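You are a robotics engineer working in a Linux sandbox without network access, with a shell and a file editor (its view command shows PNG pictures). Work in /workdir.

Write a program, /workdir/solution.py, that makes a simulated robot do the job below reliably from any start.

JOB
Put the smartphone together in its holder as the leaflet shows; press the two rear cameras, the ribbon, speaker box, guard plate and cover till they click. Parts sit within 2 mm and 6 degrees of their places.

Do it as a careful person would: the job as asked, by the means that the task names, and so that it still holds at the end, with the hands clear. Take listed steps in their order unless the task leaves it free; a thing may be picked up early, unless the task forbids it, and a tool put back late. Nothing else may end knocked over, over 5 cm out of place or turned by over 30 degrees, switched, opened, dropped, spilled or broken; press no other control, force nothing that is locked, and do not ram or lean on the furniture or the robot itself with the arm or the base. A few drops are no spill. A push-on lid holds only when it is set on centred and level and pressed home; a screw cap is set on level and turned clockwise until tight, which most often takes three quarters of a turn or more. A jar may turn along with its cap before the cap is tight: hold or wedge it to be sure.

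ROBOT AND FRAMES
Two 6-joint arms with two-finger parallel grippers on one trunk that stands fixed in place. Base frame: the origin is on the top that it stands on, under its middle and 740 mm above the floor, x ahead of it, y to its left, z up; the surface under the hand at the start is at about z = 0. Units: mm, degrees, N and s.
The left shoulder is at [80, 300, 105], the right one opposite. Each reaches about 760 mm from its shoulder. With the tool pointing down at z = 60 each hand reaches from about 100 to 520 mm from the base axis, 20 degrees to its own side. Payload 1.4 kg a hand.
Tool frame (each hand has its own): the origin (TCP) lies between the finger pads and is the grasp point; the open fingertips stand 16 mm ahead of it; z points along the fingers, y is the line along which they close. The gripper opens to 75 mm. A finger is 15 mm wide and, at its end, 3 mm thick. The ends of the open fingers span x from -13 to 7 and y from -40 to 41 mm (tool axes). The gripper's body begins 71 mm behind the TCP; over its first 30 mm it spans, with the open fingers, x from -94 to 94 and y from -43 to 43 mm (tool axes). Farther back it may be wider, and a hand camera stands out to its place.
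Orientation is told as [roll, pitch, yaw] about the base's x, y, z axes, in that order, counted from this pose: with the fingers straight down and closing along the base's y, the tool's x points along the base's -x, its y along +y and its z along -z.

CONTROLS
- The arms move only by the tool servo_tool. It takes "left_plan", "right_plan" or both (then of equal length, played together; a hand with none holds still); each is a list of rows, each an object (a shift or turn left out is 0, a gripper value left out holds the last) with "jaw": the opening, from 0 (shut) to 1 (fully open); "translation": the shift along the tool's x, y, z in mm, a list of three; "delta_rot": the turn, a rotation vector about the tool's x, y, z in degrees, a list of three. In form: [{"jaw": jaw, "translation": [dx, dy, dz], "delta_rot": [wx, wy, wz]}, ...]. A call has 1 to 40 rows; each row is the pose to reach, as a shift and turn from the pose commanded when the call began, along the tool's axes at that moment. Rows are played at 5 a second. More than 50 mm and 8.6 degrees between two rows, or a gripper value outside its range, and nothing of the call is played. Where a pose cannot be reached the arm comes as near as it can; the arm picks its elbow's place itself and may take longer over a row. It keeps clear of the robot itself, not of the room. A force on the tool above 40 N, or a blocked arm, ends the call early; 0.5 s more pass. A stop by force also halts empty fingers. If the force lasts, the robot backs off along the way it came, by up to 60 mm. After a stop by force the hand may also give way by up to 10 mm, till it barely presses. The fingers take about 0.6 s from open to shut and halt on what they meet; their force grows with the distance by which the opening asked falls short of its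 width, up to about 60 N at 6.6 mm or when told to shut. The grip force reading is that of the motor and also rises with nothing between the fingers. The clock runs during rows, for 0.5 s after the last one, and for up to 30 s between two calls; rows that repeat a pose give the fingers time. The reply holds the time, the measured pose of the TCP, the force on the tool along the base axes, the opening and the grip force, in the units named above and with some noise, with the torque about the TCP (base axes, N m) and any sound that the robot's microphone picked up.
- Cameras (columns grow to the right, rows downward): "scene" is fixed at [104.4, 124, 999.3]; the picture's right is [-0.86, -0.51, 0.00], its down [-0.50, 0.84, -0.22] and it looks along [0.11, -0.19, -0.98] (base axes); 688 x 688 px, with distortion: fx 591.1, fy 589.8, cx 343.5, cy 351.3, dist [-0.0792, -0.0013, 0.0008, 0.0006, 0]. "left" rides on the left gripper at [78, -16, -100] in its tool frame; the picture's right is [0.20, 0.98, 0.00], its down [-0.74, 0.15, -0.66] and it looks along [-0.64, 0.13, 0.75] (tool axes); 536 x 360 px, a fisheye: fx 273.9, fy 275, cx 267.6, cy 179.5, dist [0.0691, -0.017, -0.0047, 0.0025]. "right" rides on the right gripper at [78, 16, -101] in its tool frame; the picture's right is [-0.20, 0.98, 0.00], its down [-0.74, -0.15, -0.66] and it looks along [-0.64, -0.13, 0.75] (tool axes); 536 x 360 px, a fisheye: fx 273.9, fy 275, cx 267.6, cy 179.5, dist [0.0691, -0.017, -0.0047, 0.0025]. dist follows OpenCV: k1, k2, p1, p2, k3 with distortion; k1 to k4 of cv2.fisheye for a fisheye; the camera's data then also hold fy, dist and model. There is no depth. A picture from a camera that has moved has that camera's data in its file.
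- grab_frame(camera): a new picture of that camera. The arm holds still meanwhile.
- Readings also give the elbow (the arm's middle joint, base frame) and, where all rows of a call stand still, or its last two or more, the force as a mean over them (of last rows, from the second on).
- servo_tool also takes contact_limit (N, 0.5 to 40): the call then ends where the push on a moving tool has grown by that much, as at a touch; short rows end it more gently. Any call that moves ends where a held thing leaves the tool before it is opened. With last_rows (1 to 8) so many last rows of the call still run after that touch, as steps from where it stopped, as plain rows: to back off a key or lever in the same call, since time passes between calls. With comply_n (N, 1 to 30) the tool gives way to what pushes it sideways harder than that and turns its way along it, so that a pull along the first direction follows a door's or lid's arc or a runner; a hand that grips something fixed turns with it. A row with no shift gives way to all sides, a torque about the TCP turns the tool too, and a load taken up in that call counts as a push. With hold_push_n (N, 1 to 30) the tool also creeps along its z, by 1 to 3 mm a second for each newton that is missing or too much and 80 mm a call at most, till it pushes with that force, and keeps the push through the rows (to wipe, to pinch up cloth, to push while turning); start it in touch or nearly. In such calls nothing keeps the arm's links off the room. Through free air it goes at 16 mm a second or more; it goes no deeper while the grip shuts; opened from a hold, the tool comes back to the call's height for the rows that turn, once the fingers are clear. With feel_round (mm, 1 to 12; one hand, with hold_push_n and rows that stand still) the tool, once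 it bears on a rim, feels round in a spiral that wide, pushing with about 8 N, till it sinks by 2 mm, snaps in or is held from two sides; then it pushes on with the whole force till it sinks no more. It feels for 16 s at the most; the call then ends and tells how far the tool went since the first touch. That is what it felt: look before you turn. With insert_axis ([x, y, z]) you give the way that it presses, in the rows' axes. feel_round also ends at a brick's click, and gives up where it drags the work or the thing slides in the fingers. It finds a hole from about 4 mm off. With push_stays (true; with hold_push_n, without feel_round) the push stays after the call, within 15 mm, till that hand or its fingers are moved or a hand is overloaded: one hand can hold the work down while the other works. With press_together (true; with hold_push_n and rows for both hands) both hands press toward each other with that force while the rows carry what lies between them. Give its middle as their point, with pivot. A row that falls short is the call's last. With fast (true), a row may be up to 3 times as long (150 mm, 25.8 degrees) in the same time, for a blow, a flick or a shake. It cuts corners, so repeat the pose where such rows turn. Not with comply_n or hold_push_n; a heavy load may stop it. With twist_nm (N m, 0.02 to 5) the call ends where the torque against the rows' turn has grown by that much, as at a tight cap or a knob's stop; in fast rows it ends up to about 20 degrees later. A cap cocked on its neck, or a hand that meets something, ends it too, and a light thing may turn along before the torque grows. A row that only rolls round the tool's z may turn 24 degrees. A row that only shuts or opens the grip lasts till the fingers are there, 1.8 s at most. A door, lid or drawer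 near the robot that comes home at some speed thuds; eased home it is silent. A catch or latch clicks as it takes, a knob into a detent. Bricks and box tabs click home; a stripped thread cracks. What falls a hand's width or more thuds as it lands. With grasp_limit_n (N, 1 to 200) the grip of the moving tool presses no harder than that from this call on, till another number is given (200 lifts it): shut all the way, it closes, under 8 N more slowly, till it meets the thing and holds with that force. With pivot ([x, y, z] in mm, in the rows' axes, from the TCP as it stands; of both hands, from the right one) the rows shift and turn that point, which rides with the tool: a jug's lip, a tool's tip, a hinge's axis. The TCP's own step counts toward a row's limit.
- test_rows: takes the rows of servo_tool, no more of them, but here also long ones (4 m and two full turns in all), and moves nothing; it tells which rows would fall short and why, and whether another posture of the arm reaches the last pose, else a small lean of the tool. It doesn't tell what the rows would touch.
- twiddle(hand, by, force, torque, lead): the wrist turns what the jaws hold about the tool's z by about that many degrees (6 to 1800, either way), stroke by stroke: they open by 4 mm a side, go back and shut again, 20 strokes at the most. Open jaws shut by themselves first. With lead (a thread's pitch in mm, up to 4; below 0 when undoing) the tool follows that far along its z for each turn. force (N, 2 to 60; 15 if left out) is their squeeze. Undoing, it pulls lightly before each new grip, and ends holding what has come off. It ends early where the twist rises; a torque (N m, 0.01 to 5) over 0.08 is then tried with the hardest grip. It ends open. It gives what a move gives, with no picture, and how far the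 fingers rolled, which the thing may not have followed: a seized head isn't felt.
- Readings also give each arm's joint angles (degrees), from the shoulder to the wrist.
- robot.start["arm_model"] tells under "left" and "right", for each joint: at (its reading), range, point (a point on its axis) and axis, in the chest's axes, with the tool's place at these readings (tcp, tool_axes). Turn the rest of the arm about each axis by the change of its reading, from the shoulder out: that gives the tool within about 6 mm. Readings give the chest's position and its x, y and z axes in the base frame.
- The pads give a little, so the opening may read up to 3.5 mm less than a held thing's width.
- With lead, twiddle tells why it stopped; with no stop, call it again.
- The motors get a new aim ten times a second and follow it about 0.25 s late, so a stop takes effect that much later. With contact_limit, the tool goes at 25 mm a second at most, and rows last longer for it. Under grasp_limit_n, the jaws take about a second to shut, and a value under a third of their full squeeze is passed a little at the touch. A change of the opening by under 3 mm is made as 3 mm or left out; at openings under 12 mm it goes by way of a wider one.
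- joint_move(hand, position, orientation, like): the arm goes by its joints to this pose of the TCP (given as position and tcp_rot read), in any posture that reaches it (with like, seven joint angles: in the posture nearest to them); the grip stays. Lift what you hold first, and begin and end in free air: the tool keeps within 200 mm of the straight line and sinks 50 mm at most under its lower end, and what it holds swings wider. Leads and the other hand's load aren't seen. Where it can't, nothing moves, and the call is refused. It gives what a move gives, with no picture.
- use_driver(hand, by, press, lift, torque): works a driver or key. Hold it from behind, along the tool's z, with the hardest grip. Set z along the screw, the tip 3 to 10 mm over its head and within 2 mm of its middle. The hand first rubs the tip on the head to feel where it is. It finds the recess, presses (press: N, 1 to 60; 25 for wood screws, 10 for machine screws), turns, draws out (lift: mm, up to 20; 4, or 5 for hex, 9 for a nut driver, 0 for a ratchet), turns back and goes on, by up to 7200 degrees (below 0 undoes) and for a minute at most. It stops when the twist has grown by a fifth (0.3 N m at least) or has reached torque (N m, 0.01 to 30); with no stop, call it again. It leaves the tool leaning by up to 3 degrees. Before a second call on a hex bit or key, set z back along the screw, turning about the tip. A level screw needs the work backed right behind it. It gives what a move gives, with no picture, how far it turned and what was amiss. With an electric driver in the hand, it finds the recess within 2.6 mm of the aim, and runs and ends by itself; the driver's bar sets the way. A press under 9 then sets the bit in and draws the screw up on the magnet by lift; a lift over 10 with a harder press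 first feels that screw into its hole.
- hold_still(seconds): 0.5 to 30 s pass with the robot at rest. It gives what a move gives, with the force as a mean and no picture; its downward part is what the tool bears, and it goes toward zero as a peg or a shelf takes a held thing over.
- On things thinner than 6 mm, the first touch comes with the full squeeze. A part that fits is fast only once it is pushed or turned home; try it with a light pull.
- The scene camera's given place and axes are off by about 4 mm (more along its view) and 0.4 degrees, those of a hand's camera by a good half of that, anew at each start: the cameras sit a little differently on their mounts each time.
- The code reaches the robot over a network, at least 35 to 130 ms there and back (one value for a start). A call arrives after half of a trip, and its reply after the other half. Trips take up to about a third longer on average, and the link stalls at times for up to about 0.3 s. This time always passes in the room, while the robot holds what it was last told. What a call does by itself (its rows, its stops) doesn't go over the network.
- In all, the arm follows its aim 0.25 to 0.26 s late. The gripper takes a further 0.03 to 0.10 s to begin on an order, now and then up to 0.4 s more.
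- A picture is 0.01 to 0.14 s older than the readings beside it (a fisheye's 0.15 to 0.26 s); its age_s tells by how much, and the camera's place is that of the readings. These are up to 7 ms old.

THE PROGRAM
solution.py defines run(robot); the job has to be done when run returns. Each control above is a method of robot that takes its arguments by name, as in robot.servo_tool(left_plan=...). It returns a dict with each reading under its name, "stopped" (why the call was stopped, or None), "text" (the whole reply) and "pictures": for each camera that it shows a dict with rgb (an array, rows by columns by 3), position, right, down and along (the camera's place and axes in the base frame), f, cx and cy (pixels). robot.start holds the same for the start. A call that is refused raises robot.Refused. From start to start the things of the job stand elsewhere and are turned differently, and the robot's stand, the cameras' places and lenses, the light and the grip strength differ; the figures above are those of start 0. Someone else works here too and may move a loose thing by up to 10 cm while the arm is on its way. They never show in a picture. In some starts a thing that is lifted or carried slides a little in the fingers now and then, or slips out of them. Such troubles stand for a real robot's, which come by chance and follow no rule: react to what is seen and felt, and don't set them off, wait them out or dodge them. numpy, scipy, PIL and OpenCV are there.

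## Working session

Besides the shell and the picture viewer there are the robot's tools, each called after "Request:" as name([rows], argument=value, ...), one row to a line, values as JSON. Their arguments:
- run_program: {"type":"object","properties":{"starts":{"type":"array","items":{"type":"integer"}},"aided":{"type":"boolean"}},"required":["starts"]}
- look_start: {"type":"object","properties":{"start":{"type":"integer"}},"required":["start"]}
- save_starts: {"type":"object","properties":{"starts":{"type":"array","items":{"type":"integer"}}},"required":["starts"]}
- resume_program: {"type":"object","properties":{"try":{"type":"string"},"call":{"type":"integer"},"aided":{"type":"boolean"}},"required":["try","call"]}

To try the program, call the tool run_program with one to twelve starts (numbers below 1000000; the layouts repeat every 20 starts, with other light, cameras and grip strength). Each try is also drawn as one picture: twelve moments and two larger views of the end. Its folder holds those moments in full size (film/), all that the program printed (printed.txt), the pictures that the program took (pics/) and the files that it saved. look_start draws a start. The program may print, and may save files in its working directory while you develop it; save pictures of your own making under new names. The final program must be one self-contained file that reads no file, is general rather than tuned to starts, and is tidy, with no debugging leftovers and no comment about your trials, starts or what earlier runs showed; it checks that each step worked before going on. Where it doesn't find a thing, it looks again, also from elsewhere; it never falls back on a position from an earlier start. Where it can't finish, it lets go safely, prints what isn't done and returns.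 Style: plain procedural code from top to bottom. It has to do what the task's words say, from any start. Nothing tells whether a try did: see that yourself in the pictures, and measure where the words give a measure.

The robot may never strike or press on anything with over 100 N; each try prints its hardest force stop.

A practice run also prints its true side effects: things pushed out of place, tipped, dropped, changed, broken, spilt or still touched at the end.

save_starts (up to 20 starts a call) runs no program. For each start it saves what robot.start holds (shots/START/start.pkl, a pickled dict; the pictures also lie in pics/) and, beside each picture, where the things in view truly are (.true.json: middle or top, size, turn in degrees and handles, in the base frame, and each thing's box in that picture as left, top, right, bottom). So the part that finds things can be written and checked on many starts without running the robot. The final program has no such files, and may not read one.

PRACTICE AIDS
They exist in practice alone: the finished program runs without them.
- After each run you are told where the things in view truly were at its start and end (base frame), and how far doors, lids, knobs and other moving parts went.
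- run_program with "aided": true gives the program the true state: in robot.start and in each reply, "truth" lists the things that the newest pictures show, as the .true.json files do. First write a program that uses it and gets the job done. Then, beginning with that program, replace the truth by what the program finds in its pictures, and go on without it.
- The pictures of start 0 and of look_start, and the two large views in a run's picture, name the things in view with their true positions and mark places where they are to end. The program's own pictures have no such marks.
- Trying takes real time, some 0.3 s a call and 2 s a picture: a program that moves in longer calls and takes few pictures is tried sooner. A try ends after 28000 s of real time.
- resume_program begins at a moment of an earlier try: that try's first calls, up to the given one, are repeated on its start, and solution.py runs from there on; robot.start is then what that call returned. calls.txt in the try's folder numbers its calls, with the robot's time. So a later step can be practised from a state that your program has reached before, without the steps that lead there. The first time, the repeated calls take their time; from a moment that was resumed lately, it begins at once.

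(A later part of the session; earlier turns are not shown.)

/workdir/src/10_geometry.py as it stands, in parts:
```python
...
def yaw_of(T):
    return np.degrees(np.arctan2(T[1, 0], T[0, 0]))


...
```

```bash
cd /workdir && cat src/50_moves.py src/60_seeing.py src/70_placing.py
```

```text
# ---------------------------------------------------------------- moves

CRUISE = 62.0  # height of the TCP on its way
RUN_UP = 7.0  # length of the slow descent that ends a move


def raised(T, by):
    return pose((0, 0, by)) @ T


def within_reach(arm, goal):
    """Joint angles for `goal`, or for the nearest pose that is drawn in toward the arm's foot and turned less."""
    toward = np.r_[arm['points'][0, :2] - goal[:2, 3], 0]
    for share in np.arange(0, 0.6, 0.025):
        q = inverse(arm, pose(toward * share) @ goal)
        if q is not None:
            q[5] = np.clip(q[5], arm['limits'][5, 0] + 4, arm['limits'][5, 1] - 4)
        if leeway(arm, q) > 3:
            return q
    return arm['aim']


def route(arm, goal):
    """Stops on the way to `goal`: up to cruising height and down again, unless it is close by."""
    here = forward(arm, arm['aim'])[0]
    way = gap_to(goal, here)
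    if np.linalg.norm(way[:2]) < 8 + 0.5 * abs(way[2]) and np.linalg.norm(way[3:]) < 10:
        return []
    return [within_reach(arm, raised(T, CRUISE - T[2, 3])) for T in (here, goal) if T[2, 3] < CRUISE - 5]


def travel(arm, goal, gap=None):
    q = within_reach(arm, goal)
    return play(arm, chain(arm, route(arm, goal) + [q]) + [q], gap)


def run_up(arm, q):
    """A joint motion that brings the fingertips straight down to q, and in which every joint turns."""
    J = forward(arm, q)[1][:3]
    options = []
    for elbow in (-1.2, 1.2):
        turn = np.array([1.0, 0, elbow, 0, 0, 1.0])
        turn[[1, 3, 4]] = np.linalg.solve(J[:, [1, 3, 4]], (0, 0, -RUN_UP) - J @ turn)
        options.append(turn)
    return max(options, key=lambda turn: min(abs(turn[[1, 3]])))


def settle(arm, goal, gap=None, learn=0.7):
    """Come down on `goal` slowly and with all joints turning the same way each time, so friction and play repeat."""
    q = inverse(arm, goal)
    if leeway(arm, q) < 1:
        return travel(arm, goal, gap)
    turn = run_up(arm, q)
    lead, trail = np.sign(turn) * friction(arm, q), arm['trail'][np.sign(turn[2])]
    start = np.clip(q - turn - lead + trail, *(arm['limits'] + (0.5, -0.5)).T)
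    ramp = [q - turn * t + lead + trail for t in np.linspace(1.15, 0, 6)]
    text = play(arm, chain(arm, route(arm, raised(goal, RUN_UP)) + [start]) + [start] + ramp + ramp[-1:], gap)
    trail += learn * np.clip(q - arm['joints'], -1, 1)
    return text


def park(arm):
    outward = np.sign(arm['points'][0, 1]) * 30
    foot = flat(*arm['points'][0, :2], 0, outward)
    here = forward(arm, arm['aim'])[0]
    way = here[:2, 3] - foot[:2, 3]
    drawn_in = flat(*foot[:2, 3], 0, np.degrees(np.arctan2(way[1], way[0]))) @ flat(210, 0, 130) @ DOWN
    stops = route(arm, drawn_in) + [within_reach(arm, drawn_in), within_reach(arm, foot @ flat(210, 0, 130) @ DOWN)]
    play(arm, chain(arm, stops))


# ---------------------------------------------------------------- keeping track of things
# things[name] is (what it lies on or the side of the hand that holds it, its pose there). What stands on the table
# has no entry; each arm keeps its own pose for it in arm['sees'], since the two arms' readings err differently.


def where(arm, name):
    if name == arm['side']:
        return arm['pose']
    if name not in arm['things']:
        return arm['sees'][name]
    parent, T = arm['things'][name]
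    return where(arm, parent) @ T


def lineage(arm, name):
    return [name] + (lineage(arm, arm['things'][name][0]) if name in arm['things'] else [])


def put(arm, name, T, parent=None):
    """Record that `name` was seen at pose T, on `parent` or where it was before."""
    if parent is None and name not in arm['things']:
        arm['sees'][name] = T
    else:
        parent = parent or arm['things'][name][0]
        arm['things'][name] = (parent, inv(where(arm, parent)) @ T)


def hand_bodies(arm):
    T = inv(arm['mount'])
    return [(FINGERS[side], T @ pose((0, side * arm['gap'] / 2, 0))) for side in (-1, 1)] + [(PALM, T)]


def view_of(picture, camera, blockers=()):
    return {'lens': picture, 'image': picture['rgb'].astype(np.float32), 'camera': camera, 'blockers': list(blockers)}


def look(arm):
    picture = arm['robot'].grab_frame(camera=arm['side'])['pictures'][arm['side']]
    return view_of(picture, arm['pose'] @ arm['mount'], hand_bodies(arm))


def find_fingers(arm, views):
    """Set the camera's place on the hand from where the open fingers stand in its pictures."""
    results = []
    for view in views:
        bodies, share = fit(view, hand_bodies(arm), [0, 1, 2], np.array([3, 3, 3, 0.25, 0.25, 0.25]), 20, inv(arm['mount']))
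        if share > 0.6:
            results.append(gap_to(arm['mount'] @ bodies[2][1], np.eye(4)))
    if results:
        error = np.median(results, axis=0)
        arm['mount'] = inv(pose(error[:3], error[3:])) @ arm['mount']
    return len(results)


def track(arm, view, name, station, spread, reach=3.0, pivot=None):
    """Fit `name`, with all that lies on it, to a picture of `station`. Returns its pose and the share confirmed."""
    names = [n for n in SHAPES if lineage(arm, n)[-1] in (station, arm['side'])]
    to_camera = inv(view['camera'])
    bodies = [(SHAPES[n], to_camera @ where(arm, n)) for n in names] + view['blockers']
    movers = [k for k, n in enumerate(names) if name in lineage(arm, n)]
    pivot = to_camera @ (where(arm, name) if pivot is None else pivot)
    bodies, share = fit(view, bodies, movers, np.array(spread, float), reach, pivot)
    return view['camera'] @ bodies[names.index(name)][1], share


def sight(arm, view, station, doubt):
    """Update the pose of a station from a picture; `doubt` (mm) is how far it may have seemed to move."""
    pivot = pose(apply(arm['pose'], (0, 0, TIP)))
    for wider in (doubt, 12, 25):
        if wider >= doubt:
            T, share = track(arm, view, station, station, [wider] * 3 + [wider / 3] * 3, min(2.5 * wider + 1, 45), pivot)
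            if share > 0.5:
                put(arm, station, T)
                break
    return share


def first_things():
    things = {name: (where, flat(*place)) for name, (where, place, _) in ON_REST.items()}
    return {**things, 'frame': ('holder', np.eye(4))}


def group(arm, station):
    """The bodies of a station, posed about its origin."""
    unit = {**arm, 'sees': {station: np.eye(4)}}
    return [(SHAPES[n], where(unit, n)) for n in SHAPES if lineage(arm, n)[-1] == station]


# ---------------------------------------------------------------- fine positioning


def miss_of(arm, base, target):
    """Shift and turn from the fingertips to where they are when the tool is at `target`, a pose on thing `base`."""
    tip = pose((0, 0, TIP))
    return gap_to(where(arm, base) @ target @ tip, arm['pose'] @ tip)


def observe(arm, base, doubt):
    """Take a picture and update the pose of `base` and of the station that it belongs to."""
    view, station = look(arm), lineage(arm, base)[-1]
    view['share'] = sight(arm, view, station, doubt)
    if station == 'holder':
        put(arm, 'frame', track(arm, view, 'frame', station, (0.15, 0.15, 0.01, 0.01, 0.01, 0.15))[0])
    return view


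def stray(miss, size):
    """How far a shift and turn (x, y, degrees) take the corners of a rectangle with half sides `size`."""
    return (abs(miss[..., :2]) + np.radians(abs(miss[..., 2:])) * np.array(size)[::-1]).max(-1)


def trim(arm, base, target, within, size, tries=8):
    """Step the wrist's joints, while friction holds the others, until the tips are over `target`."""
    rest, axes = arm['joints'].copy(), flat(0, 0, 0, yaw_of(where(arm, base)))[:3, :3].T
    lead = np.sign(run_up(arm, rest)) * friction(arm, rest)
    J = axes @ forward(arm, rest)[1][[0, 1, 5], 3:]
    scatter = np.random.default_rng(0).normal(size=(200, 3)) * 0.11
    for attempt in range(tries + 1):
        miss = axes @ miss_of(arm, base, target)[[0, 1, 5]]
        if stray(miss, size) < within:
            return True
        if attempt == tries or np.linalg.norm(miss[:2]) > 3:
            return False
        options, weights = [], np.r_[1, 1, np.radians(max(size) + 3)]
        for joints in ([0], [1], [2], [0, 1], [0, 2], [1, 2], [0, 1, 2]):
            turn = np.linalg.lstsq(J[:, joints] * weights[:, None], miss * weights, rcond=None)[0]
            left = stray(miss - (turn + scatter[:, joints]) @ J[:, joints].T, size)
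            options.append((np.mean(left < within) - 0.1 * left.mean() - abs(turn).max() / 20, np.array(joints) + 3, turn))
        _, joints, turn = max(options, key=lambda option: option[0])
        rest[joints] += turn * (1 if attempt == 0 else 0.7)
        push = lead * np.isin(range(6), joints)
        play(arm, [rest - 2.1 * push] * 2 + [rest + push] * 3)
        observe(arm, base, 2)


def bring(arm, base, target, within, size, band, gap=None, tries=8):
    """Bring the tool to `target`, a pose on `base`, to `within` mm sideways and `band` mm in height."""
    for attempt in range(tries):
        settle(arm, where(arm, base) @ target, gap, 0.35)
        observe(arm, base, 3)
        miss = miss_of(arm, base, target)
        if abs(miss[2]) < band * (1 + attempt / 8) and np.linalg.norm(miss[:2]) < 2 and trim(arm, base, target, within, size):
            return True
    return False


def headroom(arm, station, tool, gaps, margin=0.5):
    """Height of the fingers over the things of a station, with the tool at a pose there and any of these openings."""
    points = [(x, side * (gap / 2 + y), TIP - up)
              for up in (0, 1, 2, 4, 7) for gap in gaps for side in (-1, 1)
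              for x in np.linspace(-3.8 - 1.16 * up - margin, 6.5 + margin, 14 + 2 * up)
              for y in np.linspace(-margin, 2.7 + 0.2 * up + margin, 6)]
    eye = pose((0, 0, -1e5))
    X = apply(eye @ tool, points)
    distance = np.linalg.norm(X, axis=1)
    depth = cast(X / distance[:, None], [(body, eye @ T) for body, T in group(arm, station)])[1]
    return (np.minimum(depth, 1e5) - distance).min()


def jaws(arm, gap, rows=3, **options):
    return play(arm, [arm['joints']] * rows, gap, **options)


def rise(arm, height):
    """Lift the tool straight up."""
    q = within_reach(arm, raised(arm['pose'], height))
    lead = np.sign(q - arm['joints']) * friction(arm, q) * np.minimum(1, abs(q - arm['joints']) / 0.3)
    aims = [aim + lead for aim in steps(arm, arm['joints'], q, max(2.0, height / 5))]
    return play(arm, aims + aims[-1:])


def lean(arm, force):
    """Joint offsets with which the fingertips push straight down with `force`."""
    torque = -np.degrees(forward(arm, arm['joints'])[1][2]) / 1000 * force
    return torque / STIFFNESS + np.sign(torque) * friction(arm, arm['joints']) * (0, 1, 1, 0, 0, 0)
```

```bash
cd /workdir && cat mk.sh dev/harness.py dev/x10.py dev/e16.py
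```

```text
#!/bin/sh
cd /workdir
if [ -n "$1" ]; then (cat src/[0-9]*.py dev/harness.py; for f in "$@"; do cat dev/$f.py; done) > solution.py; else cat src/[0-9]*.py > solution.py; fi
python -m py_compile solution.py


# ================================================================ dev harness
import pickle, time
np.set_printoptions(suppress=True, linewidth=200, precision=2)
LOG = []; T0 = time.time(); LAST = {}
class Spy:
    def __init__(s, r): s.r = r; s.start = r.start; s.Refused = r.Refused; s.n = 0
    def __getattr__(s, k):
        f = getattr(s.r, k)
        def g(**kw):
            rep = f(**kw); s.n += 1; LAST['n'] = s.n
            if rep.get('truth'): LAST['truth'] = {**LAST.get('truth', {}), **{t['name']: t for t in rep['truth']}}
            if k != 'grab_frame':
                LAST['rep'] = rep
                LOG.append(dict(kind='call', n=s.n, name=k, kw=kw, rep={a: b for a, b in rep.items() if a not in ('pictures', 'truth')}))
                extra = [l for l in rep['text'].split('\n') if not l.startswith(('time_s', 'left_', 'right_', 'chest', 'left joints', 'right joints'))]
                if extra: print('   [%d]' % s.n, ' | '.join(extra)[:200])
            return rep
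        return g
_look = look
def look(arm):
    v = _look(arm)
    LOG.append(dict(kind='view', n=LAST.get('n'), side=arm['side'], pic=v['lens'], tag=LAST.get('tag'), view=v, arm=arm))
    freeze(LOG[-1]); [freeze(l, True) for l in [l for l in LOG if l['kind'] == 'view'][-2:-1]]
    return v
def freeze(l, late=False):
    a = l['arm']
    if not late:
        l.update(pose=a['pose'].copy(), mount=a['mount'].copy(), gap=a['gap'], aim=a['aim'].copy(), joints=a['joints'].copy(), before=(dict(a['things']), dict(a['sees'])), truth=LAST.get('truth'))
    else:
        l.update(after=(dict(a['things']), dict(a['sees']))); del l['view'], l['arm']
def dump():
    [freeze(l, True) for l in LOG if l['kind'] == 'view' and 'arm' in l]
    pickle.dump(LOG, open('log.pkl', 'wb')); print('real s', round(time.time() - T0), 'cpu', round(time.process_time()), 'calls', LAST.get('n'), 'sim', LAST['rep']['time_s'])
def coarse(robot, arms):
    v = view_of(robot.start['pictures']['scene'], camera_pose(robot.start['pictures']['scene']))
    for st in ('holder', 'small rest', 'large rest', 'rear cover'):
        r = search(v, group(arms[0], st), flat(300, -100), (250, 550))
        T = [T for s, T in r if st == 'rear cover' or -150 < yaw_of(T) < -30][0]
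        for a in arms: a['sees'][st] = T
def setup(robot):
    things = first_things()
    arms = [make_arm(robot, s, things) for s in ('left', 'right')]
    for a in arms: find_fingers(a, [view_of(robot.start['pictures'][a['side']], None)])
    coarse(robot, arms)
    return arms
def run(robot):
    try: experiment(Spy(robot))
    finally: dump()
def checkpoint(arms):
    pickle.dump([{k: v for k, v in a.items() if k != 'robot'} for a in arms], open('state_%d.pkl' % (LAST['n'] + LAST.get('base', 0)), 'wb'))
def restore(robot, run, n):
    import glob
    arms = pickle.load(open(glob.glob('/workdir/runs/%s*/state_%d.pkl' % (run, n))[0], 'rb')); LAST['base'] = n
    for a in arms: a['robot'] = robot; note(a, robot.start)
    for a in arms:
        if not isinstance(a['trail'], dict): a['trail'] = {-1: np.zeros(6), 1: np.zeros(6)}
    return arms
def show(T): return np.r_[T[:3, 3], turn_of(T)].round(2)
def ok(name, T): print('  %-10s' % name, show(T), LAST['n'])
SEATS = {'coin motor': (58.1, 24.5, 11), 'selfie camera': (-64.8, 8.5, 11), 'ear speaker': (-64.8, -6.8, 11), 'socket board': (58, -7.2, 11), 'motherboard': (-43.2, 0, 11),
 'small camera': (-47.5, 23.2, 11), 'large camera': (-62.3, 23.2, 11), 'pouch battery': (9.4, 0, 11), 'link ribbon': (8.4, -20, 12.8), 'guard plate': (-54, -8, 14.3), 'speaker box': (58, 9.5, 14), 'finger reader': (-50, 0, 15.1)}
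def move_part(a, name, yaw, width, tipz, centre=(0, 0), hover=0.9, force=15, over=1.2):
    LAST['tag'] = name
    st = lineage(a, name)[-1]; seat = flat(*SEATS[name])
    grip = flat(*centre, tipz + TIP, yaw) @ DOWN @ pose((-2, 0, 0))
    print(name, a['side'])
    settle(a, where(a, name) @ raised(grip, 40), min(75, width + 16)); observe(a, st, 12)
    settle(a, where(a, name) @ raised(grip, 12)); v = observe(a, st, 5)
    T, sh = track(a, v, name, st, (1, 1, 0.01, 0.01, 0.01, 3)); put(a, name, T); ok('rest %.2f' % sh, a['things'][name][1])
    r = bring(a, name, grip, 0.8, (15, 15), 0.5); print('  brought', r, miss_of(a, name, grip), LAST['n'])
    jaws(a, width - 2.5, 8, grasp_limit_n=force); v = observe(a, st, 2); print('  gap', a['gap'], LAST['rep'][a['side'] + '_finger_force'])
    T, sh = track(a, v, name, st, (1, 1, 0.01, 0.01, 0.01, 3)); put(a, name, T, a['side']); ok('held %.2f' % sh, grip @ a['things'][name][1])
    rise(a, 14); v = observe(a, st, 5)
    T, sh = track(a, v, name, st, (0.5, 0.3, 0.1, 1, 1, 1)); put(a, name, T); ok('lift %.2f' % sh, grip @ a['things'][name][1])
    tool = seat @ inv(a['things'][name][1])
    settle(a, where(a, 'frame') @ raised(tool, 40)); observe(a, 'frame', 12)
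    settle(a, where(a, 'frame') @ raised(tool, 12)); v = observe(a, 'frame', 5)
    T, sh = track(a, v, name, 'holder', (0.5, 0.3, 0.1, 1, 1, 1)); put(a, name, T); ok('over %.2f' % sh, grip @ a['things'][name][1])
    tool = seat @ inv(a['things'][name][1])
    up = max(-headroom(a, 'holder', tool, [width, width + 4]) + 0.5, over) + hover; print('  up', up)
    r = bring(a, 'frame', raised(tool, up), 0.3, abs(SHAPES[name]['points']).max(0)[:2], 0.6); print('  brought', r, miss_of(a, 'frame', raised(tool, up)), LAST['n'])
    ok('before', inv(where(a, 'frame') @ seat) @ where(a, name))
    jaws(a, width + 4, 4); a['things'][name] = ('frame', seat); v = observe(a, 'frame', 2)
    T, sh = track(a, v, name, 'holder', (1, 1, 0.5, 4, 4, 4)); ok('after %.2f' % sh, inv(where(a, 'frame') @ seat) @ T)
    rise(a, 8); jaws(a, max(width + 20, 40)); v = observe(a, 'frame', 4); print('  risen', miss_of(a, 'frame', raised(tool, up)))
    T, sh = track(a, v, name, 'holder', (1, 1, 0.5, 4, 4, 4)); put(a, name, T); ok('final %.2f' % sh, inv(where(a, 'frame') @ seat) @ T)

def press(a, name, spot, yaw, forces=(8, 14, 20, 27)):
    target = flat(*spot[:2], spot[2] + TIP + 1.5, yaw) @ DOWN @ pose((-1.35, 0, 0)); st = 'holder'
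    settle(a, where(a, name) @ raised(target, 6), 0); observe(a, 'frame', 5)
    settle(a, where(a, name) @ raised(target, -2), 0, 0); observe(a, 'frame', 3)
    print('  touch', miss_of(a, name, target)); q = a['joints']; last = a['aim']
    for f in forces:
        end = q + lean(a, f); text = play(a, [last + (end - last) * t for t in (.25, .5, .75, 1, 1, 1, 1)]); last = end; observe(a, 'frame', 2)
        print('  press', f, 'F', a['force'], miss_of(a, name, target), LAST['n'])
        if 'snap' in text or 'click' in text: break
    play(a, [last + (q - last) * t for t in (.25, .5, .75, 1, 1)]); rise(a, 10); jaws(a, 40); v = observe(a, 'frame', 4)
    T, sh = track(a, v, name, 'holder', (1, 1, 1, 3, 3, 3)); put(a, name, T); ok('pressed %.2f' % sh, inv(where(a, 'frame') @ flat(*SEATS[name])) @ T)
SEATS['rear cover'] = (0, 0, 11.5)
def experiment(robot):
    L, R = arms = restore(robot, '017', 461)
    move_part(L, 'guard plate', 90, 31.9, -0.8, over=3.0); press(L, 'guard plate', (0, -5, 1), 90); park(L)
    move_part(R, 'speaker box', 90, 23.5, -0.3, over=3.0); press(R, 'speaker box', (0, 0, 1.8), 90); park(R)
    move_part(L, 'finger reader', 90, 12.6, 1.0, over=3.0); park(L); checkpoint(arms)
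    a, name = R, 'rear cover'; LAST['tag'] = name
    grip = flat(0, 0, 2.0 + TIP, 180) @ DOWN @ pose((-2, 0, 0))
    ok('cover', where(a, name))
    for yaw in (0, 180): print(yaw, leeway(a, inverse(a, where(a, name) @ flat(0, 0, 17, yaw) @ DOWN)), leeway(a, inverse(a, where(a, 'frame') @ flat(0, 0, 30, yaw) @ DOWN)), leeway(L, inverse(L, where(a, name) @ flat(0, 0, 17, yaw) @ DOWN)))
    cover(R, 180); checkpoint(arms)
def cover(a, yaw, hover=6):
    name = st = 'rear cover'; seat = flat(*SEATS[name]); width = 68.8
    grip = flat(0, 0, 2.0 + TIP, yaw) @ DOWN @ pose((-2, 0, 0))
    settle(a, where(a, name) @ raised(grip, 45), 75); v = observe(a, st, 12); print('share', v['share'])
    settle(a, where(a, name) @ raised(grip, 14)); v = observe(a, st, 5); print('share', v['share'])
    r = bring(a, name, grip, 1.2, (15, 15), 0.7); print('  brought', r, miss_of(a, name, grip), LAST['n'])
    jaws(a, width - 2.5, 8, grasp_limit_n=15); v = observe(a, st, 2); print('  gap', a['gap'], LAST['rep'][a['side'] + '_finger_force'])
    put(a, name, where(a, name), a['side']); ok('held %.2f' % v['share'], grip @ a['things'][name][1])
    rise(a, 20); v = look(a)
    T, sh = track(a, v, name, 'holder', (0.5, 0.3, 0.1, 1, 1, 1)); put(a, name, T); ok('lift %.2f' % sh, grip @ a['things'][name][1])
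    tool = seat @ inv(a['things'][name][1])
    settle(a, where(a, 'frame') @ raised(tool, 40)); v = observe(a, 'frame', 12); print('share', v['share'])
    settle(a, where(a, 'frame') @ raised(tool, 14)); v = observe(a, 'frame', 5); print('share', v['share'])
    T, sh = track(a, v, name, 'holder', (0.5, 0.3, 0.1, 1, 1, 1)); put(a, name, T); ok('over %.2f' % sh, grip @ a['things'][name][1])
    tool = seat @ inv(a['things'][name][1])
    r = bring(a, 'frame', raised(tool, hover), 0.5, (73, 34), 0.6); print('  brought', r, miss_of(a, 'frame', raised(tool, hover)), LAST['n'])
    ok('before', inv(where(a, 'frame') @ seat) @ where(a, name))
```

```bash
cd /workdir && cat dev/rv.py dev/lib.py dev/sub.py; ls dev shots runs; cat dev/x18.py | head -80; sed -n 1,60p dev/e16.py | tail -15
```

```text
"""view helper: python dev/rv.py RUN part n1,n2,... [half] -> zooms on the part (after state), plain and overlaid"""
import sys; sys.path.insert(0,'/workdir/dev')
from lib import *
def views(run): return {l['n']:l for l in pickle.load(open(glob.glob(f'/workdir/runs/{run}*/log.pkl')[0],'rb')) if l['kind']=='view'}
def state(l,when='after'):
    things,sees=l[when]; return dict(side=l['side'],things=dict(things),sees=dict(sees),pose=l['pose'],mount=l['mount'],gap=l['gap'])
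def vw(l,a): return view_of(l['pic'],a['pose']@a['mount'],hand_bodies(a))
def scene(a,v,st): return [(SHAPES[n],inv(v['camera'])@where(a,n)) for n in SHAPES if lineage(a,n)[-1] in (st,a['side'])]+v['blockers']
def nearest(a): return min((s for s in a['sees'] if s!='rear cover'),key=lambda s:np.linalg.norm(a['sees'][s][:2,3]-a['pose'][:2,3]))
def zooms(V,name,ns,half=14,size=260,over=True,gain=1.5):
    ims=[]
    for n in ns:
        l=V[min(V,key=lambda k:abs(k-n))]; a=state(l); v=vw(l,a); st=lineage(a,name)[-1] if name!='tip' else None
        if st in (None,a['side']): st=nearest(a)
        P=apply(inv(v['camera']),where(a,name)[:3,3] if name!='tip' else apply(a['pose'],(0,0,TIP)))
        ims.append(gam(sample(v['image'],zoom_pixels(v,P,half,size)),gain).copy()); cv2.putText(ims[-1],str(l['n']),(3,14),0,0.5,(255,255,0),1)
        if over: ims.append(overlay(v,scene(a,v,st),P,half,size,gain=gain))
    return ims
if __name__=='__main__':
    V=views(sys.argv[1]); ims=[]
    for arg in sys.argv[2:]:
        name,ns,half=(arg.split(':')+['14'])[:3]; name=([n for n in SHAPES if name in n]+['tip'])[0]
        ims+=zooms(V,name,[int(n) for n in ns.split(',')],float(half))
    save(tile(ims,6 if len(ims)>4 else 4))
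import glob,pickle,sys,time
for _f in sorted(glob.glob('/workdir/src/[0-9]*.py')): exec(compile(open(_f).read(),_f,'exec'))
np.set_printoptions(suppress=True,linewidth=200,precision=2)
def save(o,f='/tmp/v.png'): cv2.imwrite(f,np.clip(o,0,255).astype(np.uint8)[...,::-1])
def render(view,bodies):
    h,w=view['image'].shape[:2]; uv=np.stack(np.meshgrid(np.arange(w),np.arange(h)),-1).astype(float)
    return cast(rays_of(view['lens'],uv),bodies)[0]
def zoom_pixels(view,P,half,n=300,up=None):
    """pixels of a virtual pinhole zoom on camera-frame point P"""
    z=np.array(P,float); z=z/np.linalg.norm(z); up=np.array([0,1,0.]) if up is None else up; x=np.cross(z,up); x/=np.linalg.norm(x); y=np.cross(z,x)
    hw,hh=(half,half) if np.isscalar(half) else half
    u,v=np.meshgrid(np.linspace(-hw,hw,int(n*hw/hh)),np.linspace(-hh,hh,n))
    return project(view['lens'],np.array(P)+u[...,None]*x+v[...,None]*y)
def gam(o,gain=1.2): return np.clip(255*(np.maximum(o[...,:3],0)*gain/255.)**0.75,0,255).astype(np.uint8)
def pair(view,bodies,P,half,n=300,up=None):
    uv=zoom_pixels(view,P,half,n,up); return gam(sample(view['image'],uv)),gam(cast(rays_of(view['lens'],uv),bodies)[0])
def overlay(view,bodies,P,half,n=300,up=None,gain=1.2):
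    uv=zoom_pixels(view,P,half,n,up); a=gam(sample(view['image'],uv),gain); c=cast(rays_of(view['lens'],uv),bodies)[0]
    e=(abs(np.diff(c,axis=0,append=c[-1:])).sum(2)+abs(np.diff(c,axis=1,append=c[:,-1:])).sum(2))>12
    a[e]=(a[e]*0.4+np.array([0,255,0])*0.6); return a
def tile(ims,cols):
    h=max(i.shape[0] for i in ims); w=max(i.shape[1] for i in ims); W=np.zeros((h*((len(ims)+cols-1)//cols),w*cols,3),np.uint8)
    for k,i in enumerate(ims): W[h*(k//cols):h*(k//cols)+i.shape[0],w*(k%cols):w*(k%cols)+i.shape[1]]=i
    return W
def ortho(v,O,xr,yr,z,res):
    x,y=np.meshgrid(np.arange(*xr,res),np.arange(yr[1],yr[0],-res)); X=apply(inv(v['C'])@O,np.stack([x,y,x*0+z],-1)); uv=project(v['view']['lens'],X).astype(np.float32)
    o=sample(v['view']['image'],uv); m=cv2.remap(v['view']['free'].astype(np.float32),uv[...,0],uv[...,1],cv2.INTER_LINEAR); r=np.linalg.norm(X,axis=-1); h=apply(inv(O),v['C'][:3,3])[2]-z
    return o,m*(h/r*130/r)**6
def stack(vs,O,xr,yr,z,res,gain=1.5,step=10):
    a=[ortho(v,O,xr,yr,z,res) for v in vs]; o=sum(i*w[...,None] for i,w in a)/(sum(w for i,w in a)[...,None]+1e-12); o=gam(o,gain).copy()
    for x in range(int(np.ceil(xr[0]/step))*step,xr[1],step):
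        cv2.putText(o,str(x),(int((x-xr[0])/res)-8,12),0,0.4,(255,255,0),1)
        for y in range(int(np.ceil(yr[0]/step))*step,yr[1],step): c=(int((x-xr[0])/res),int((yr[1]-y)/res)); cv2.circle(o,c,1,(0,255,0),-1); cv2.putText(o,str(y),(0,c[1]),0,0.4,(255,255,0),1)
    return o
def load_pic(f):
    import json
    p=json.load(open(f[:-4]+'.json')); p['rgb']=cv2.imread(f)[...,::-1].copy(); return p
def sub(f,a,b,n=1):
    f='/workdir/'+f; s=open(f).read(); assert a in s,(f,a); open(f,'w').write(s.replace(a,b) if n==0 else s.replace(a,b,n))
def cut(f,a,b,new):
    f='/workdir/'+f; s=open(f).read(); i=s.index(a); j=len(s) if b is None else s.index(b,i+1); open(f,'w').write(s[:i]+new+s[j:])
dev:
ba.pkl
ba.py
ba2.py
ba3.py
cam.py
e1.py
e10.py
e11.py
e12.py
e13.py
e14.py
e15.py
e16.py
e17.py
e18.py
e19.py
e2.py
e3.py
e4.py
e5.py
e6.py
e7.py
e8.py
e9.py
fing.py
fitted.py
fric.py
harness.py
kin.py
layouts.pkl
lib.py
models_old.py
mont.py
orth.py
pz.py
rv.py
sfm.pkl
sfm.py
stiff.py
sub.py
surv.py
tr.py
x10.py
x18.py
xlib.py
zoom.py

runs:
002_start11
003_start11
004_start11
005_start11
006_start11
007_start11
008_start0
008_start3
008_start5
009_start0
010_start0
011_start0
012_start0
013_start0
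014_start0
015_start0
016_start0
017_start0
018_start0
019_start0
020_start0
021_start0
022_start0

shots:
0
1
10
11
12
13
14
15
16
17
18
19
2
3
4
5
6
7
8
9
def survey(a, st, pts, yaws=(90, 0, 180, -90), z=42):
    first = True
    for yaw in yaws:
        for p in pts:
            S = a['sees'][st]; g = flat(*apply(S, (*p, 0))[:2], z + apply(S, (*p, 0))[2], yaw_of(S) + yaw) @ DOWN
            if leeway(a, inverse(a, g)) < 5 or np.linalg.norm((g @ a['mount'])[:2, 3] - a['points'][0, :2]) < 120 or np.linalg.norm(g[:2, 3] - a['points'][0, :2]) < 170: continue
            if first: travel(a, raised(g, 25), 75); sight(a, look(a), st, 12); first = False; S = a['sees'][st]; g = flat(*apply(S, (*p, 0))[:2], z + apply(S, (*p, 0))[2], yaw_of(S) + yaw) @ DOWN
            q = inverse(a, g)
            if leeway(a, q) < 2: continue
            play(a, chain(a, [within_reach(a, raised(a["pose"], 25)), within_reach(a, raised(g, 25)), q]) + [q] * 2, 75); LAST['tag'] = st; v = look(a); sh = sight(a, v, st, 8)
            if st == 'holder': put(a, 'frame', track(a, v, 'frame', st, (0.15, 0.15, 0.01, 0.01, 0.01, 0.15))[0])
            print(st[:5], yaw, p, '%.2f' % sh, end='; ')
        print()
    grip = flat(0, 0, 2.0 + TIP, yaw) @ DOWN @ pose((-2, 0, 0))
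    settle(a, where(a, name) @ raised(grip, 45), 75); v = observe(a, st, 12); print('share', v['share'])
    settle(a, where(a, name) @ raised(grip, 14)); v = observe(a, st, 5); print('share', v['share'])
    r = bring(a, name, grip, 1.2, (15, 15), 0.7); print('  brought', r, miss_of(a, name, grip), LAST['n'])
    jaws(a, width - 2.5, 8, grasp_limit_n=15); v = observe(a, st, 2); print('  gap', a['gap'], LAST['rep'][a['side'] + '_finger_force'])
    put(a, name, where(a, name), a['side']); ok('held %.2f' % v['share'], grip @ a['things'][name][1])
    rise(a, 20); v = look(a)
    T, sh = track(a, v, name, 'holder', (0.5, 0.3, 0.1, 1, 1, 1)); put(a, name, T); ok('lift %.2f' % sh, grip @ a['things'][name][1])
    tool = seat @ inv(a['things'][name][1])
    settle(a, where(a, 'frame') @ raised(tool, 40)); v = observe(a, 'frame', 12); print('share', v['share'])
    settle(a, where(a, 'frame') @ raised(tool, 14)); v = observe(a, 'frame', 5); print('share', v['share'])
    T, sh = track(a, v, name, 'holder', (0.5, 0.3, 0.1, 1, 1, 1)); put(a, name, T); ok('over %.2f' % sh, grip @ a['things'][name][1])
    tool = seat @ inv(a['things'][name][1])
    r = bring(a, 'frame', raised(tool, hover), 0.5, (73, 34), 0.6); print('  brought', r, miss_of(a, 'frame', raised(tool, hover)), LAST['n'])
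    ok('before', inv(where(a, 'frame') @ seat) @ where(a, name))
```

View /workdir/start0/pics/000_scene.png

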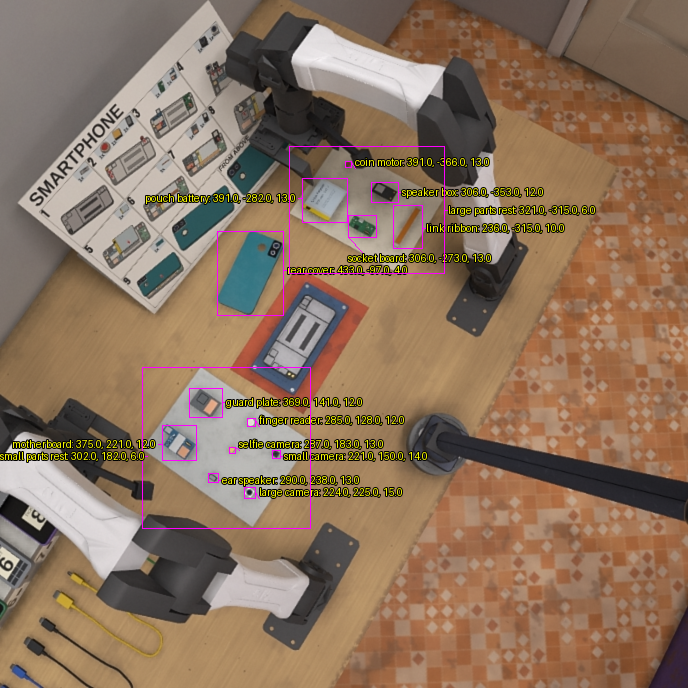

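```bash
cd /workdir && cat > /tmp/a.py <<'E'
import sys; sys.path.insert(0,'/workdir/dev')
from lib import *
L=pickle.load(open('dev/layouts.pkl','rb'))
for n in range(20):
    print(n,' | '.join('%s %4.0f %4.0f %4.0f'%(s[:5],*L[n,s][:2,3],yaw_of(L[n,s])) for s in ('holder','small rest','large rest','rear cover')))
st=pickle.load(open('shots/0/start.pkl','rb')); print(st.keys()); print(st['arm_model']['left']); print(st['arm_model']['right'])
E
python /tmp/a.py; cat runs/019*/printed.txt | head -70; ls runs/019*; sed -n 1,200p dev/e17.py
```

```text
0 holde  295  -46  -90 | small  305  172  -90 | large  325 -322  -90 | rear   436 -105   96
1 holde  300  -36  -90 | small  320  206  -90 | large  315 -293  -90 | rear   468  -67  102
2 holde  300   63  -90 | small  280  315 -108 | large  285 -199  -90 | rear   394   46  -79
3 holde  282 -141  -90 | small  216  103  -60 | large  265 -416 -102 | rear   411 -168   84
4 holde  305   59  -90 | small  320  291  -84 | large  280 -204  -72 | rear   461  -15 -174
5 holde  246 -291  -90 | small  275  -26 -108 | large  186 -515 -108 | rear   388 -253  -24
6 holde  295 -141  -90 | small  251   93  -72 | large  260 -382 -108 | rear   142 -173  -78
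7 holde  286 -150  -90 | small  344   73 -102 | large  270 -406 -102 | rear   427 -131   39
8 holde  291 -245  -90 | small  231    9  -90 | large  260 -471  -90 | rear   416 -261  -90
9 holde  295  -41  -90 | small  305  197  -78 | large  315 -298  -90 | rear   443  -85  -84
10 holde  291 -241  -90 | small  241  -11  -66 | large  251 -486 -120 | rear   423 -216  156
11 holde  295  -36  -90 | small  310  226  -90 | large  349 -293 -108 | rear   441  -22  -96
12 holde  305  -91  -90 | small  350  170  -95 | large  310 -377  -72 | rear   432  -79   34
13 holde  236 -291  -90 | small  236  -31  -66 | large  162 -535 -120 | rear   370 -268  -96
14 holde  300  -91  -90 | small  246  177  -84 | large  359 -331  -98 | rear   466  -30  -78
15 holde  291  -36  -90 | small  369  231  -84 | large  340 -313 -114 | rear   423   43 -180
16 holde  295  -36  -90 | small  340  231  -66 | large  359 -268  -84 | rear   448  -65  -78
17 holde  286  -41  -90 | small  295  206 -114 | large  315 -288  -66 | rear   453  -27 -102
18 holde  295   50  -90 | small  260  281  -78 | large  251 -194  -84 | rear   152   78  132
19 holde  286 -236  -90 | small  201   24  -60 | large  325 -461  -78 | rear   443 -233  -90
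dict_keys(['stopped', 'text', 'time_s', 'left_position', 'left_tcp_rot', 'left_contact_force', 'left_torque', 'left_finger_gap', 'left_finger_force', 'left_joint angles', 'left_elbow', 'right_position', 'right_tcp_rot', 'right_contact_force', 'right_torque', 'right_finger_gap', 'right_finger_force', 'right_joint angles', 'right_elbow', 'chest position', 'chest axes', 'pictures', 'arm_model'])
{'at': [0.57, 25.17, 0.0, 76.25, 79.04, 89.35, 0.77], 'range': [[-148.0, 173.0], [-88.0, 118.0], [0.0, 0.0], [2.0, 175.0], [-88.0, 88.0], [2.0, 178.0], [-118.0, 118.0]], 'point': [[60.0, 300.0, -40.9], [80.0, 299.8, 0.0], [80.0, 299.8, 0.0], [192.3, 298.7, 239.0], [444.3, 296.2, 249.3], [483.2, 295.8, 175.0], [443.4, 295.8, 140.0]], 'axis': [[0.0, 0.0, -1.0], [0.0099, 1.0, 0.0], [0.0, 0.0, 0.0], [0.0099, 1.0, 0.0], [0.0099, 1.0, 0.0], [0.9999, -0.0099, -0.008], [0.0081, 0.0113, 0.9999]], 'slides': [False, False, False, False, False, False, False], 'tcp': [398.3, 294.1, 9.4], 'tool_axes': [[-1.0, -0.0035, 0.0081], [-0.0036, 0.9999, -0.0113], [-0.0081, -0.0113, -0.9999]]}
{'at': [0.43, 25.92, 0.0, 73.59, 81.62, 89.34, 0.79], 'range': [[-148.0, 173.0], [-88.0, 118.0], [0.0, 0.0], [2.0, 175.0], [-88.0, 88.0], [2.0, 178.0], [-118.0, 118.0]], 'point': [[60.0, -300.0, -40.9], [80.0, -299.8, 0.0], [80.0, -299.8, 0.0], [195.4, -299.0, 237.5], [446.9, -297.1, 256.2], [485.0, -296.8, 181.4], [444.8, -296.7, 146.9]], 'axis': [[0.0, 0.0, 1.0], [-0.0075, 1.0, 0.0], [0.0, 0.0, 0.0], [-0.0075, 1.0, 0.0], [-0.0075, 1.0, 0.0], [-0.9998, -0.0075, 0.0197], [-0.0198, 0.0115, -0.9997]], 'slides': [False, False, False, False, False, False, False], 'tcp': [398.2, -294.9, 16.8], 'tool_axes': [[-0.9998, 0.0063, 0.0198], [0.0065, 0.9999, 0.0113], [-0.0198, 0.0115, -0.9997]]}
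  after 0.75 [ 0.94 -0.21  0.7  -0.16  0.22  0.1 ] 2
  final 0.85 [ 0.52 -0.15  0.97 -0.82 -0.09  0.01] 4
  touch [-0.18 -0.87  0.69  0.06 -0.37  0.11]
  press 8 F [ 0.18 -0.33 10.39] [-0.15 -0.88  0.95  0.12 -0.37  0.11] 10
  press 14 F [ 0.03  0.45 16.77] [-0.15 -0.91  1.11  0.21 -0.32  0.12] 12
   [13] heard: snap
  press 20 F [-1.   -0.89 21.75] [-0.05 -0.83  2.12  0.28  0.01  0.05] 14
  pressed 0.85 [-0.54 -0.01  0.16 -0.64 -0.36 -0.12] 18
real s 161 cpu 2 calls 19 sim 803.5
calls.txt
film
film.png
log.pkl
pics
printed.txt
solution.py
state_654.pkl
SEATS['rear cover'] = (0, 0, 11.5)
def experiment(robot):
    import glob
    L, R = arms = restore(robot, '018', 635)
    a, name = R, 'rear cover'; seat = flat(*SEATS[name]); LAST['tag'] = name
    jaws(a, 75, 4); a['things'][name] = ('frame', seat); v = observe(a, 'frame', 2)
    T, sh = track(a, v, name, 'holder', (1, 1, 1.5, 3, 3, 3), 6); ok('after %.2f' % sh, inv(where(a, 'frame') @ seat) @ T)
    rise(a, 20); v = observe(a, 'frame', 4)
    T, sh = track(a, v, name, 'holder', (1, 1, 1.5, 3, 3, 3), 6); put(a, name, T); ok('final %.2f' % sh, inv(where(a, 'frame') @ seat) @ T)
    press(a, name, (0, 0, 6.6), 180, (8, 14, 20, 26, 32)); park(a); checkpoint(arms)
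```

```bash
cd /workdir && cat runs/018*/printed.txt | head -120; cat runs/012*/printed.txt | head -80
```

```text
guard plate left
  rest 0.95  [38.21 68.41 11.    0.   -0.   -0.06] 4
  brought True [-0.39 -0.12  0.02  0.07 -0.14  0.15] 6
  gap 30.8 15.8
  held 0.92  [ 0.01 -0.31  0.33  0.07 -0.27  0.03] 8
  lift 0.86  [ 0.   -0.32  0.36  0.22  0.43  0.17] 10
  over 0.74  [ 0.02 -0.37  0.4   0.37  0.44  0.25] 14
  up 3.9
  brought True [ 0.11 -0.22  0.77 -0.41  0.13 -0.08] 22
  before     [-0.23 -0.12  3.13  0.12  0.41  0.07] 22
  after 0.56 [ 0.05  0.92  0.62  0.19 -0.22  0.14] 24
  risen [-0.52  0.83 -6.65 -0.62  0.1  -0.17]
  final 0.63 [ 0.05  0.89  0.7   0.2  -0.36  0.13] 27
  touch [-0.48 -0.06 -0.38  0.57  0.22 -0.01]
  press 8 F [ 1.29 -1.07 11.96] [-0.31 -0.08 -0.11  0.46  0.2  -0.02] 33
   [34] heard: snap
  press 14 F [ 2.56 -2.76 18.12] [-0.04 -0.06  0.91  0.47  0.11 -0.04] 35
  pressed 0.59 [-0.32  0.44 -0.17 -0.39 -0.68 -3.88] 39
speaker box right
  rest 1.00  [ 38.29 -14.9   11.     0.    -0.    -0.09] 44
  brought True [ 0.01  0.69  0.46  0.27  0.04 -0.06] 50
  gap 22.5 14.8
  held 0.51  [ 0.26  1.67 -0.66  0.    1.42  1.13] 52
  lift 0.65  [ 0.43  1.56 -0.64  1.58 -2.29  1.47] 54
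  over 0.65  [ 0.57  1.62 -0.61  1.7  -4.87  0.96] 58
  up 3.9
  brought True [ 0.19 -0.23 -0.39 -0.4   0.    0.1 ] 78
  before     [-0.25 -0.19  4.28  0.01  0.4  -0.09] 78
  after 0.74 [ 0.06  0.72  0.75  0.88 -0.32  1.22] 80
  risen [-0.04 -0.03 -7.74 -0.23 -0.28  0.12]
  final 0.74 [ 0.13  0.64  0.66  0.73 -0.39  1.21] 83
  touch [ 1.08 -0.64 -0.61 -0.57  0.01 -0.09]
  press 8 F [ 0.38  0.01 11.07] [ 1.08 -0.61 -0.29 -0.48 -0.06 -0.15] 89
   [90] heard: snap
  press 14 F [ 0.83  1.08 16.76] [ 1.4  -0.57  0.78 -0.56 -0.1  -0.15] 91
  pressed 0.67 [ 0.12 -0.23  0.65  0.18 -0.28  1.02] 95
finger reader left
  rest 0.69  [ 55.27 -14.87  11.    -0.    -0.     0.  ] 100
  brought True [-0.02 -0.59  0.46 -0.59  0.12 -0.38] 108
  gap 11.8 14.6
  held 0.38  [ 0.92  1.02 -0.42 -0.1  -0.21 -0.48] 110
  lift 0.27  [ 1.12  0.88 -0.43  0.16 -0.16 -0.48] 112
  over 0.42  [ 0.61  0.92 -0.42  0.53 -0.31 -0.48] 116
  up 3.9
  brought True [-0.18 -0.11 -0.03  0.01 -0.03 -0.08] 120
  before     [-0.11  0.18  3.93 -0.02 -0.01  0.08] 120
  after 0.71 [ 0.74  0.06 -0.16  3.9  -1.94  0.03] 122
  risen [-0.11 -0.37 -6.11 -0.2  -0.22 -0.07]
  final 0.69 [ 0.74  0.48 -0.3  -6.39 -1.87  0.  ] 125
  cover      [ 435.67 -105.02    0.      0.      0.     96.  ] 126
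0 22.427710551136528 -12.768857792150186 -inf
180 12.303948329682385 27.42198492017917 -inf
share 0.8242677824267782
share 0.7581967213114754
  brought True [-0.79  0.1   0.13 -0.48  0.02  0.05] 134
  gap 68.2 18.2
  held 0.76  [ 0.33  0.02  0.29 -0.02  0.41  0.08] 136
  lift 0.85  [0.27 0.03 0.27 0.01 0.39 0.05] 138
share 0.9736842105263158
share 0.9888888888888889
  over 0.70  [0.29 0.04 0.27 0.12 0.37 0.04] 142
  brought True [-0.15 -0.34 -0.18 -0.36  0.31  0.  ] 174
  before     [-0.35  0.17  6.17  0.32  0.35  0.01] 174
real s 262 cpu 16 calls 174 sim 778.0
coin motor right
  rest 0.60  [52.35 70.36 11.    0.    0.    0.  ] 6
  brought True [ 0.57 -0.21 -0.19 -0.   -0.61 -0.24] 12
  gap 8.5 32.7
  held 0.34  [-0.2   0.98 -0.18  0.66 -0.07 -0.21] 14
  lift 0.32  [-0.44  1.19 -0.16  0.56 -0.18 -0.21] 16
  over 0.52  [-0.51  1.06 -0.18  0.46 -0.09 -0.21] 20
  up 4.086588254975505
  brought True [ 0.03  0.09 -0.76 -0.27 -0.25  0.05] 44
  before     [ 0.08 -0.05  4.85 -0.24  0.27 -0.05] 44
  after 0.50 [ 0.56 -0.57 -0.14 -0.44  1.49  0.  ] 46
  final 0.50 [ 0.4  -0.74 -0.18 -2.55  1.64  0.01] 49
selfie camera left
  rest 0.96  [  0.07 -14.99  11.     0.     0.     0.49] 54
  brought True [-0.18 -0.3  -0.33 -0.11  0.04  0.48] 60
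  gap 6.8 44.3
  held 1.00  [ 0.33  0.01 -0.27  0.01 -0.11 -0.84] 62
  lift 0.83  [ 0.33  0.05 -0.27  0.32 -0.11 -0.84] 64
  over 0.88  [ 0.33 -0.12 -0.28  0.61 -0.13 -0.82] 68
  up 3.9615759003849234
  brought True [-0.12 -0.01  0.27 -0.18  0.31 -0.43] 78
  before     [-0.01  0.12  3.67  0.32  0.19  0.41] 78
  after 0.68 [-0.23  0.18 -0.1   1.33 -0.02  0.48] 80
  final 0.76 [ 0.01 -0.    0.13 -0.21 -1.16  1.76] 83
ear speaker left
  rest 1.00  [-55.14 -14.97  11.    -0.     0.     0.32] 87
  brought True [-0.58  0.15  0.39  0.1  -0.61 -0.32] 95
  gap 6.8 43.6
  held 0.82  [ 0.13 -0.57  0.47  0.6   0.18 -1.85] 97
  lift 0.91  [ 0.1  -0.61  0.45 -0.08  0.03 -2.07] 99
  over 0.84  [ 0.18 -0.61  0.45 -0.31 -0.26 -1.46] 103
  up 4.6297299323836345
  brought True [ 0.06 -0.18  0.08 -0.31  0.1  -0.6 ] 113
  before     [-0.15 -0.06  4.55  0.12  0.32  0.59] 113
  after 0.85 [ 0.08 -0.41 -0.05 -2.82 -2.58  0.72] 115
  final 0.94 [ 0.03 -0.3  -0.06 -2.84 -1.19  0.84] 118
socket board right
  rest 0.92  [-42.05 -15.35  11.     0.    -0.    -0.07] 123
  brought True [-0.25 -0.17 -0.51 -0.08 -0.27 -0.46] 135
  gap 22.8 12.4
  held 0.89  [-0.03 -0.02 -0.42  0.27 -0.04  0.42] 137
  lift 0.91  [ 0.09 -0.03 -0.39  0.73 -1.18 -0.04] 139
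  over 0.62  [ 0.04 -0.11 -0.39  0.75 -1.23  0.17] 143
  up 5.906210049148649
  brought True [ 0.11 -0.03 -0.69  0.48  0.2   0.31] 153
  before     [-0.05 -0.13  6.59  0.19 -0.48 -0.32] 153
  after 0.80 [-0.01 -0.64 -0.01  2.13  0.12 -0.23] 155
  final 0.90 [-0.15 -0.89  0.2   3.2   0.87  0.22] 158
motherboard left
  rest 0.98  [-42.3   71.23  11.    -0.    -0.    -0.09] 163
  brought True [-0.35 -0.32 -0.44 -0.02 -0.02 -0.17] 165
  gap 30.5 16.2
  held 0.93  [-0.02 -0.16 -0.34 -0.04 -0.26 -0.21] 167
  lift 0.91  [-0.05 -0.18 -0.31 -0.08  0.84 -0.13] 169
  over 0.79  [-0.09 -0.1  -0.27  0.45  1.31 -0.08] 173
  up 5.214489380863961
  brought True [ 0.06 -0.09  0.37 -0.12 -0.09  0.25] 175
  before     [-0.11 -0.06  4.85 -0.1   0.12 -0.25] 175
  after 0.80 [-0.18 -0.11 -0.47  0.51 -1.53 -0.45] 177
  final 0.74 [-0.15 -0.13 -0.44  0.73 -2.29 -0.53] 180
real s 214 cpu 17 calls 181 sim 226.0
```

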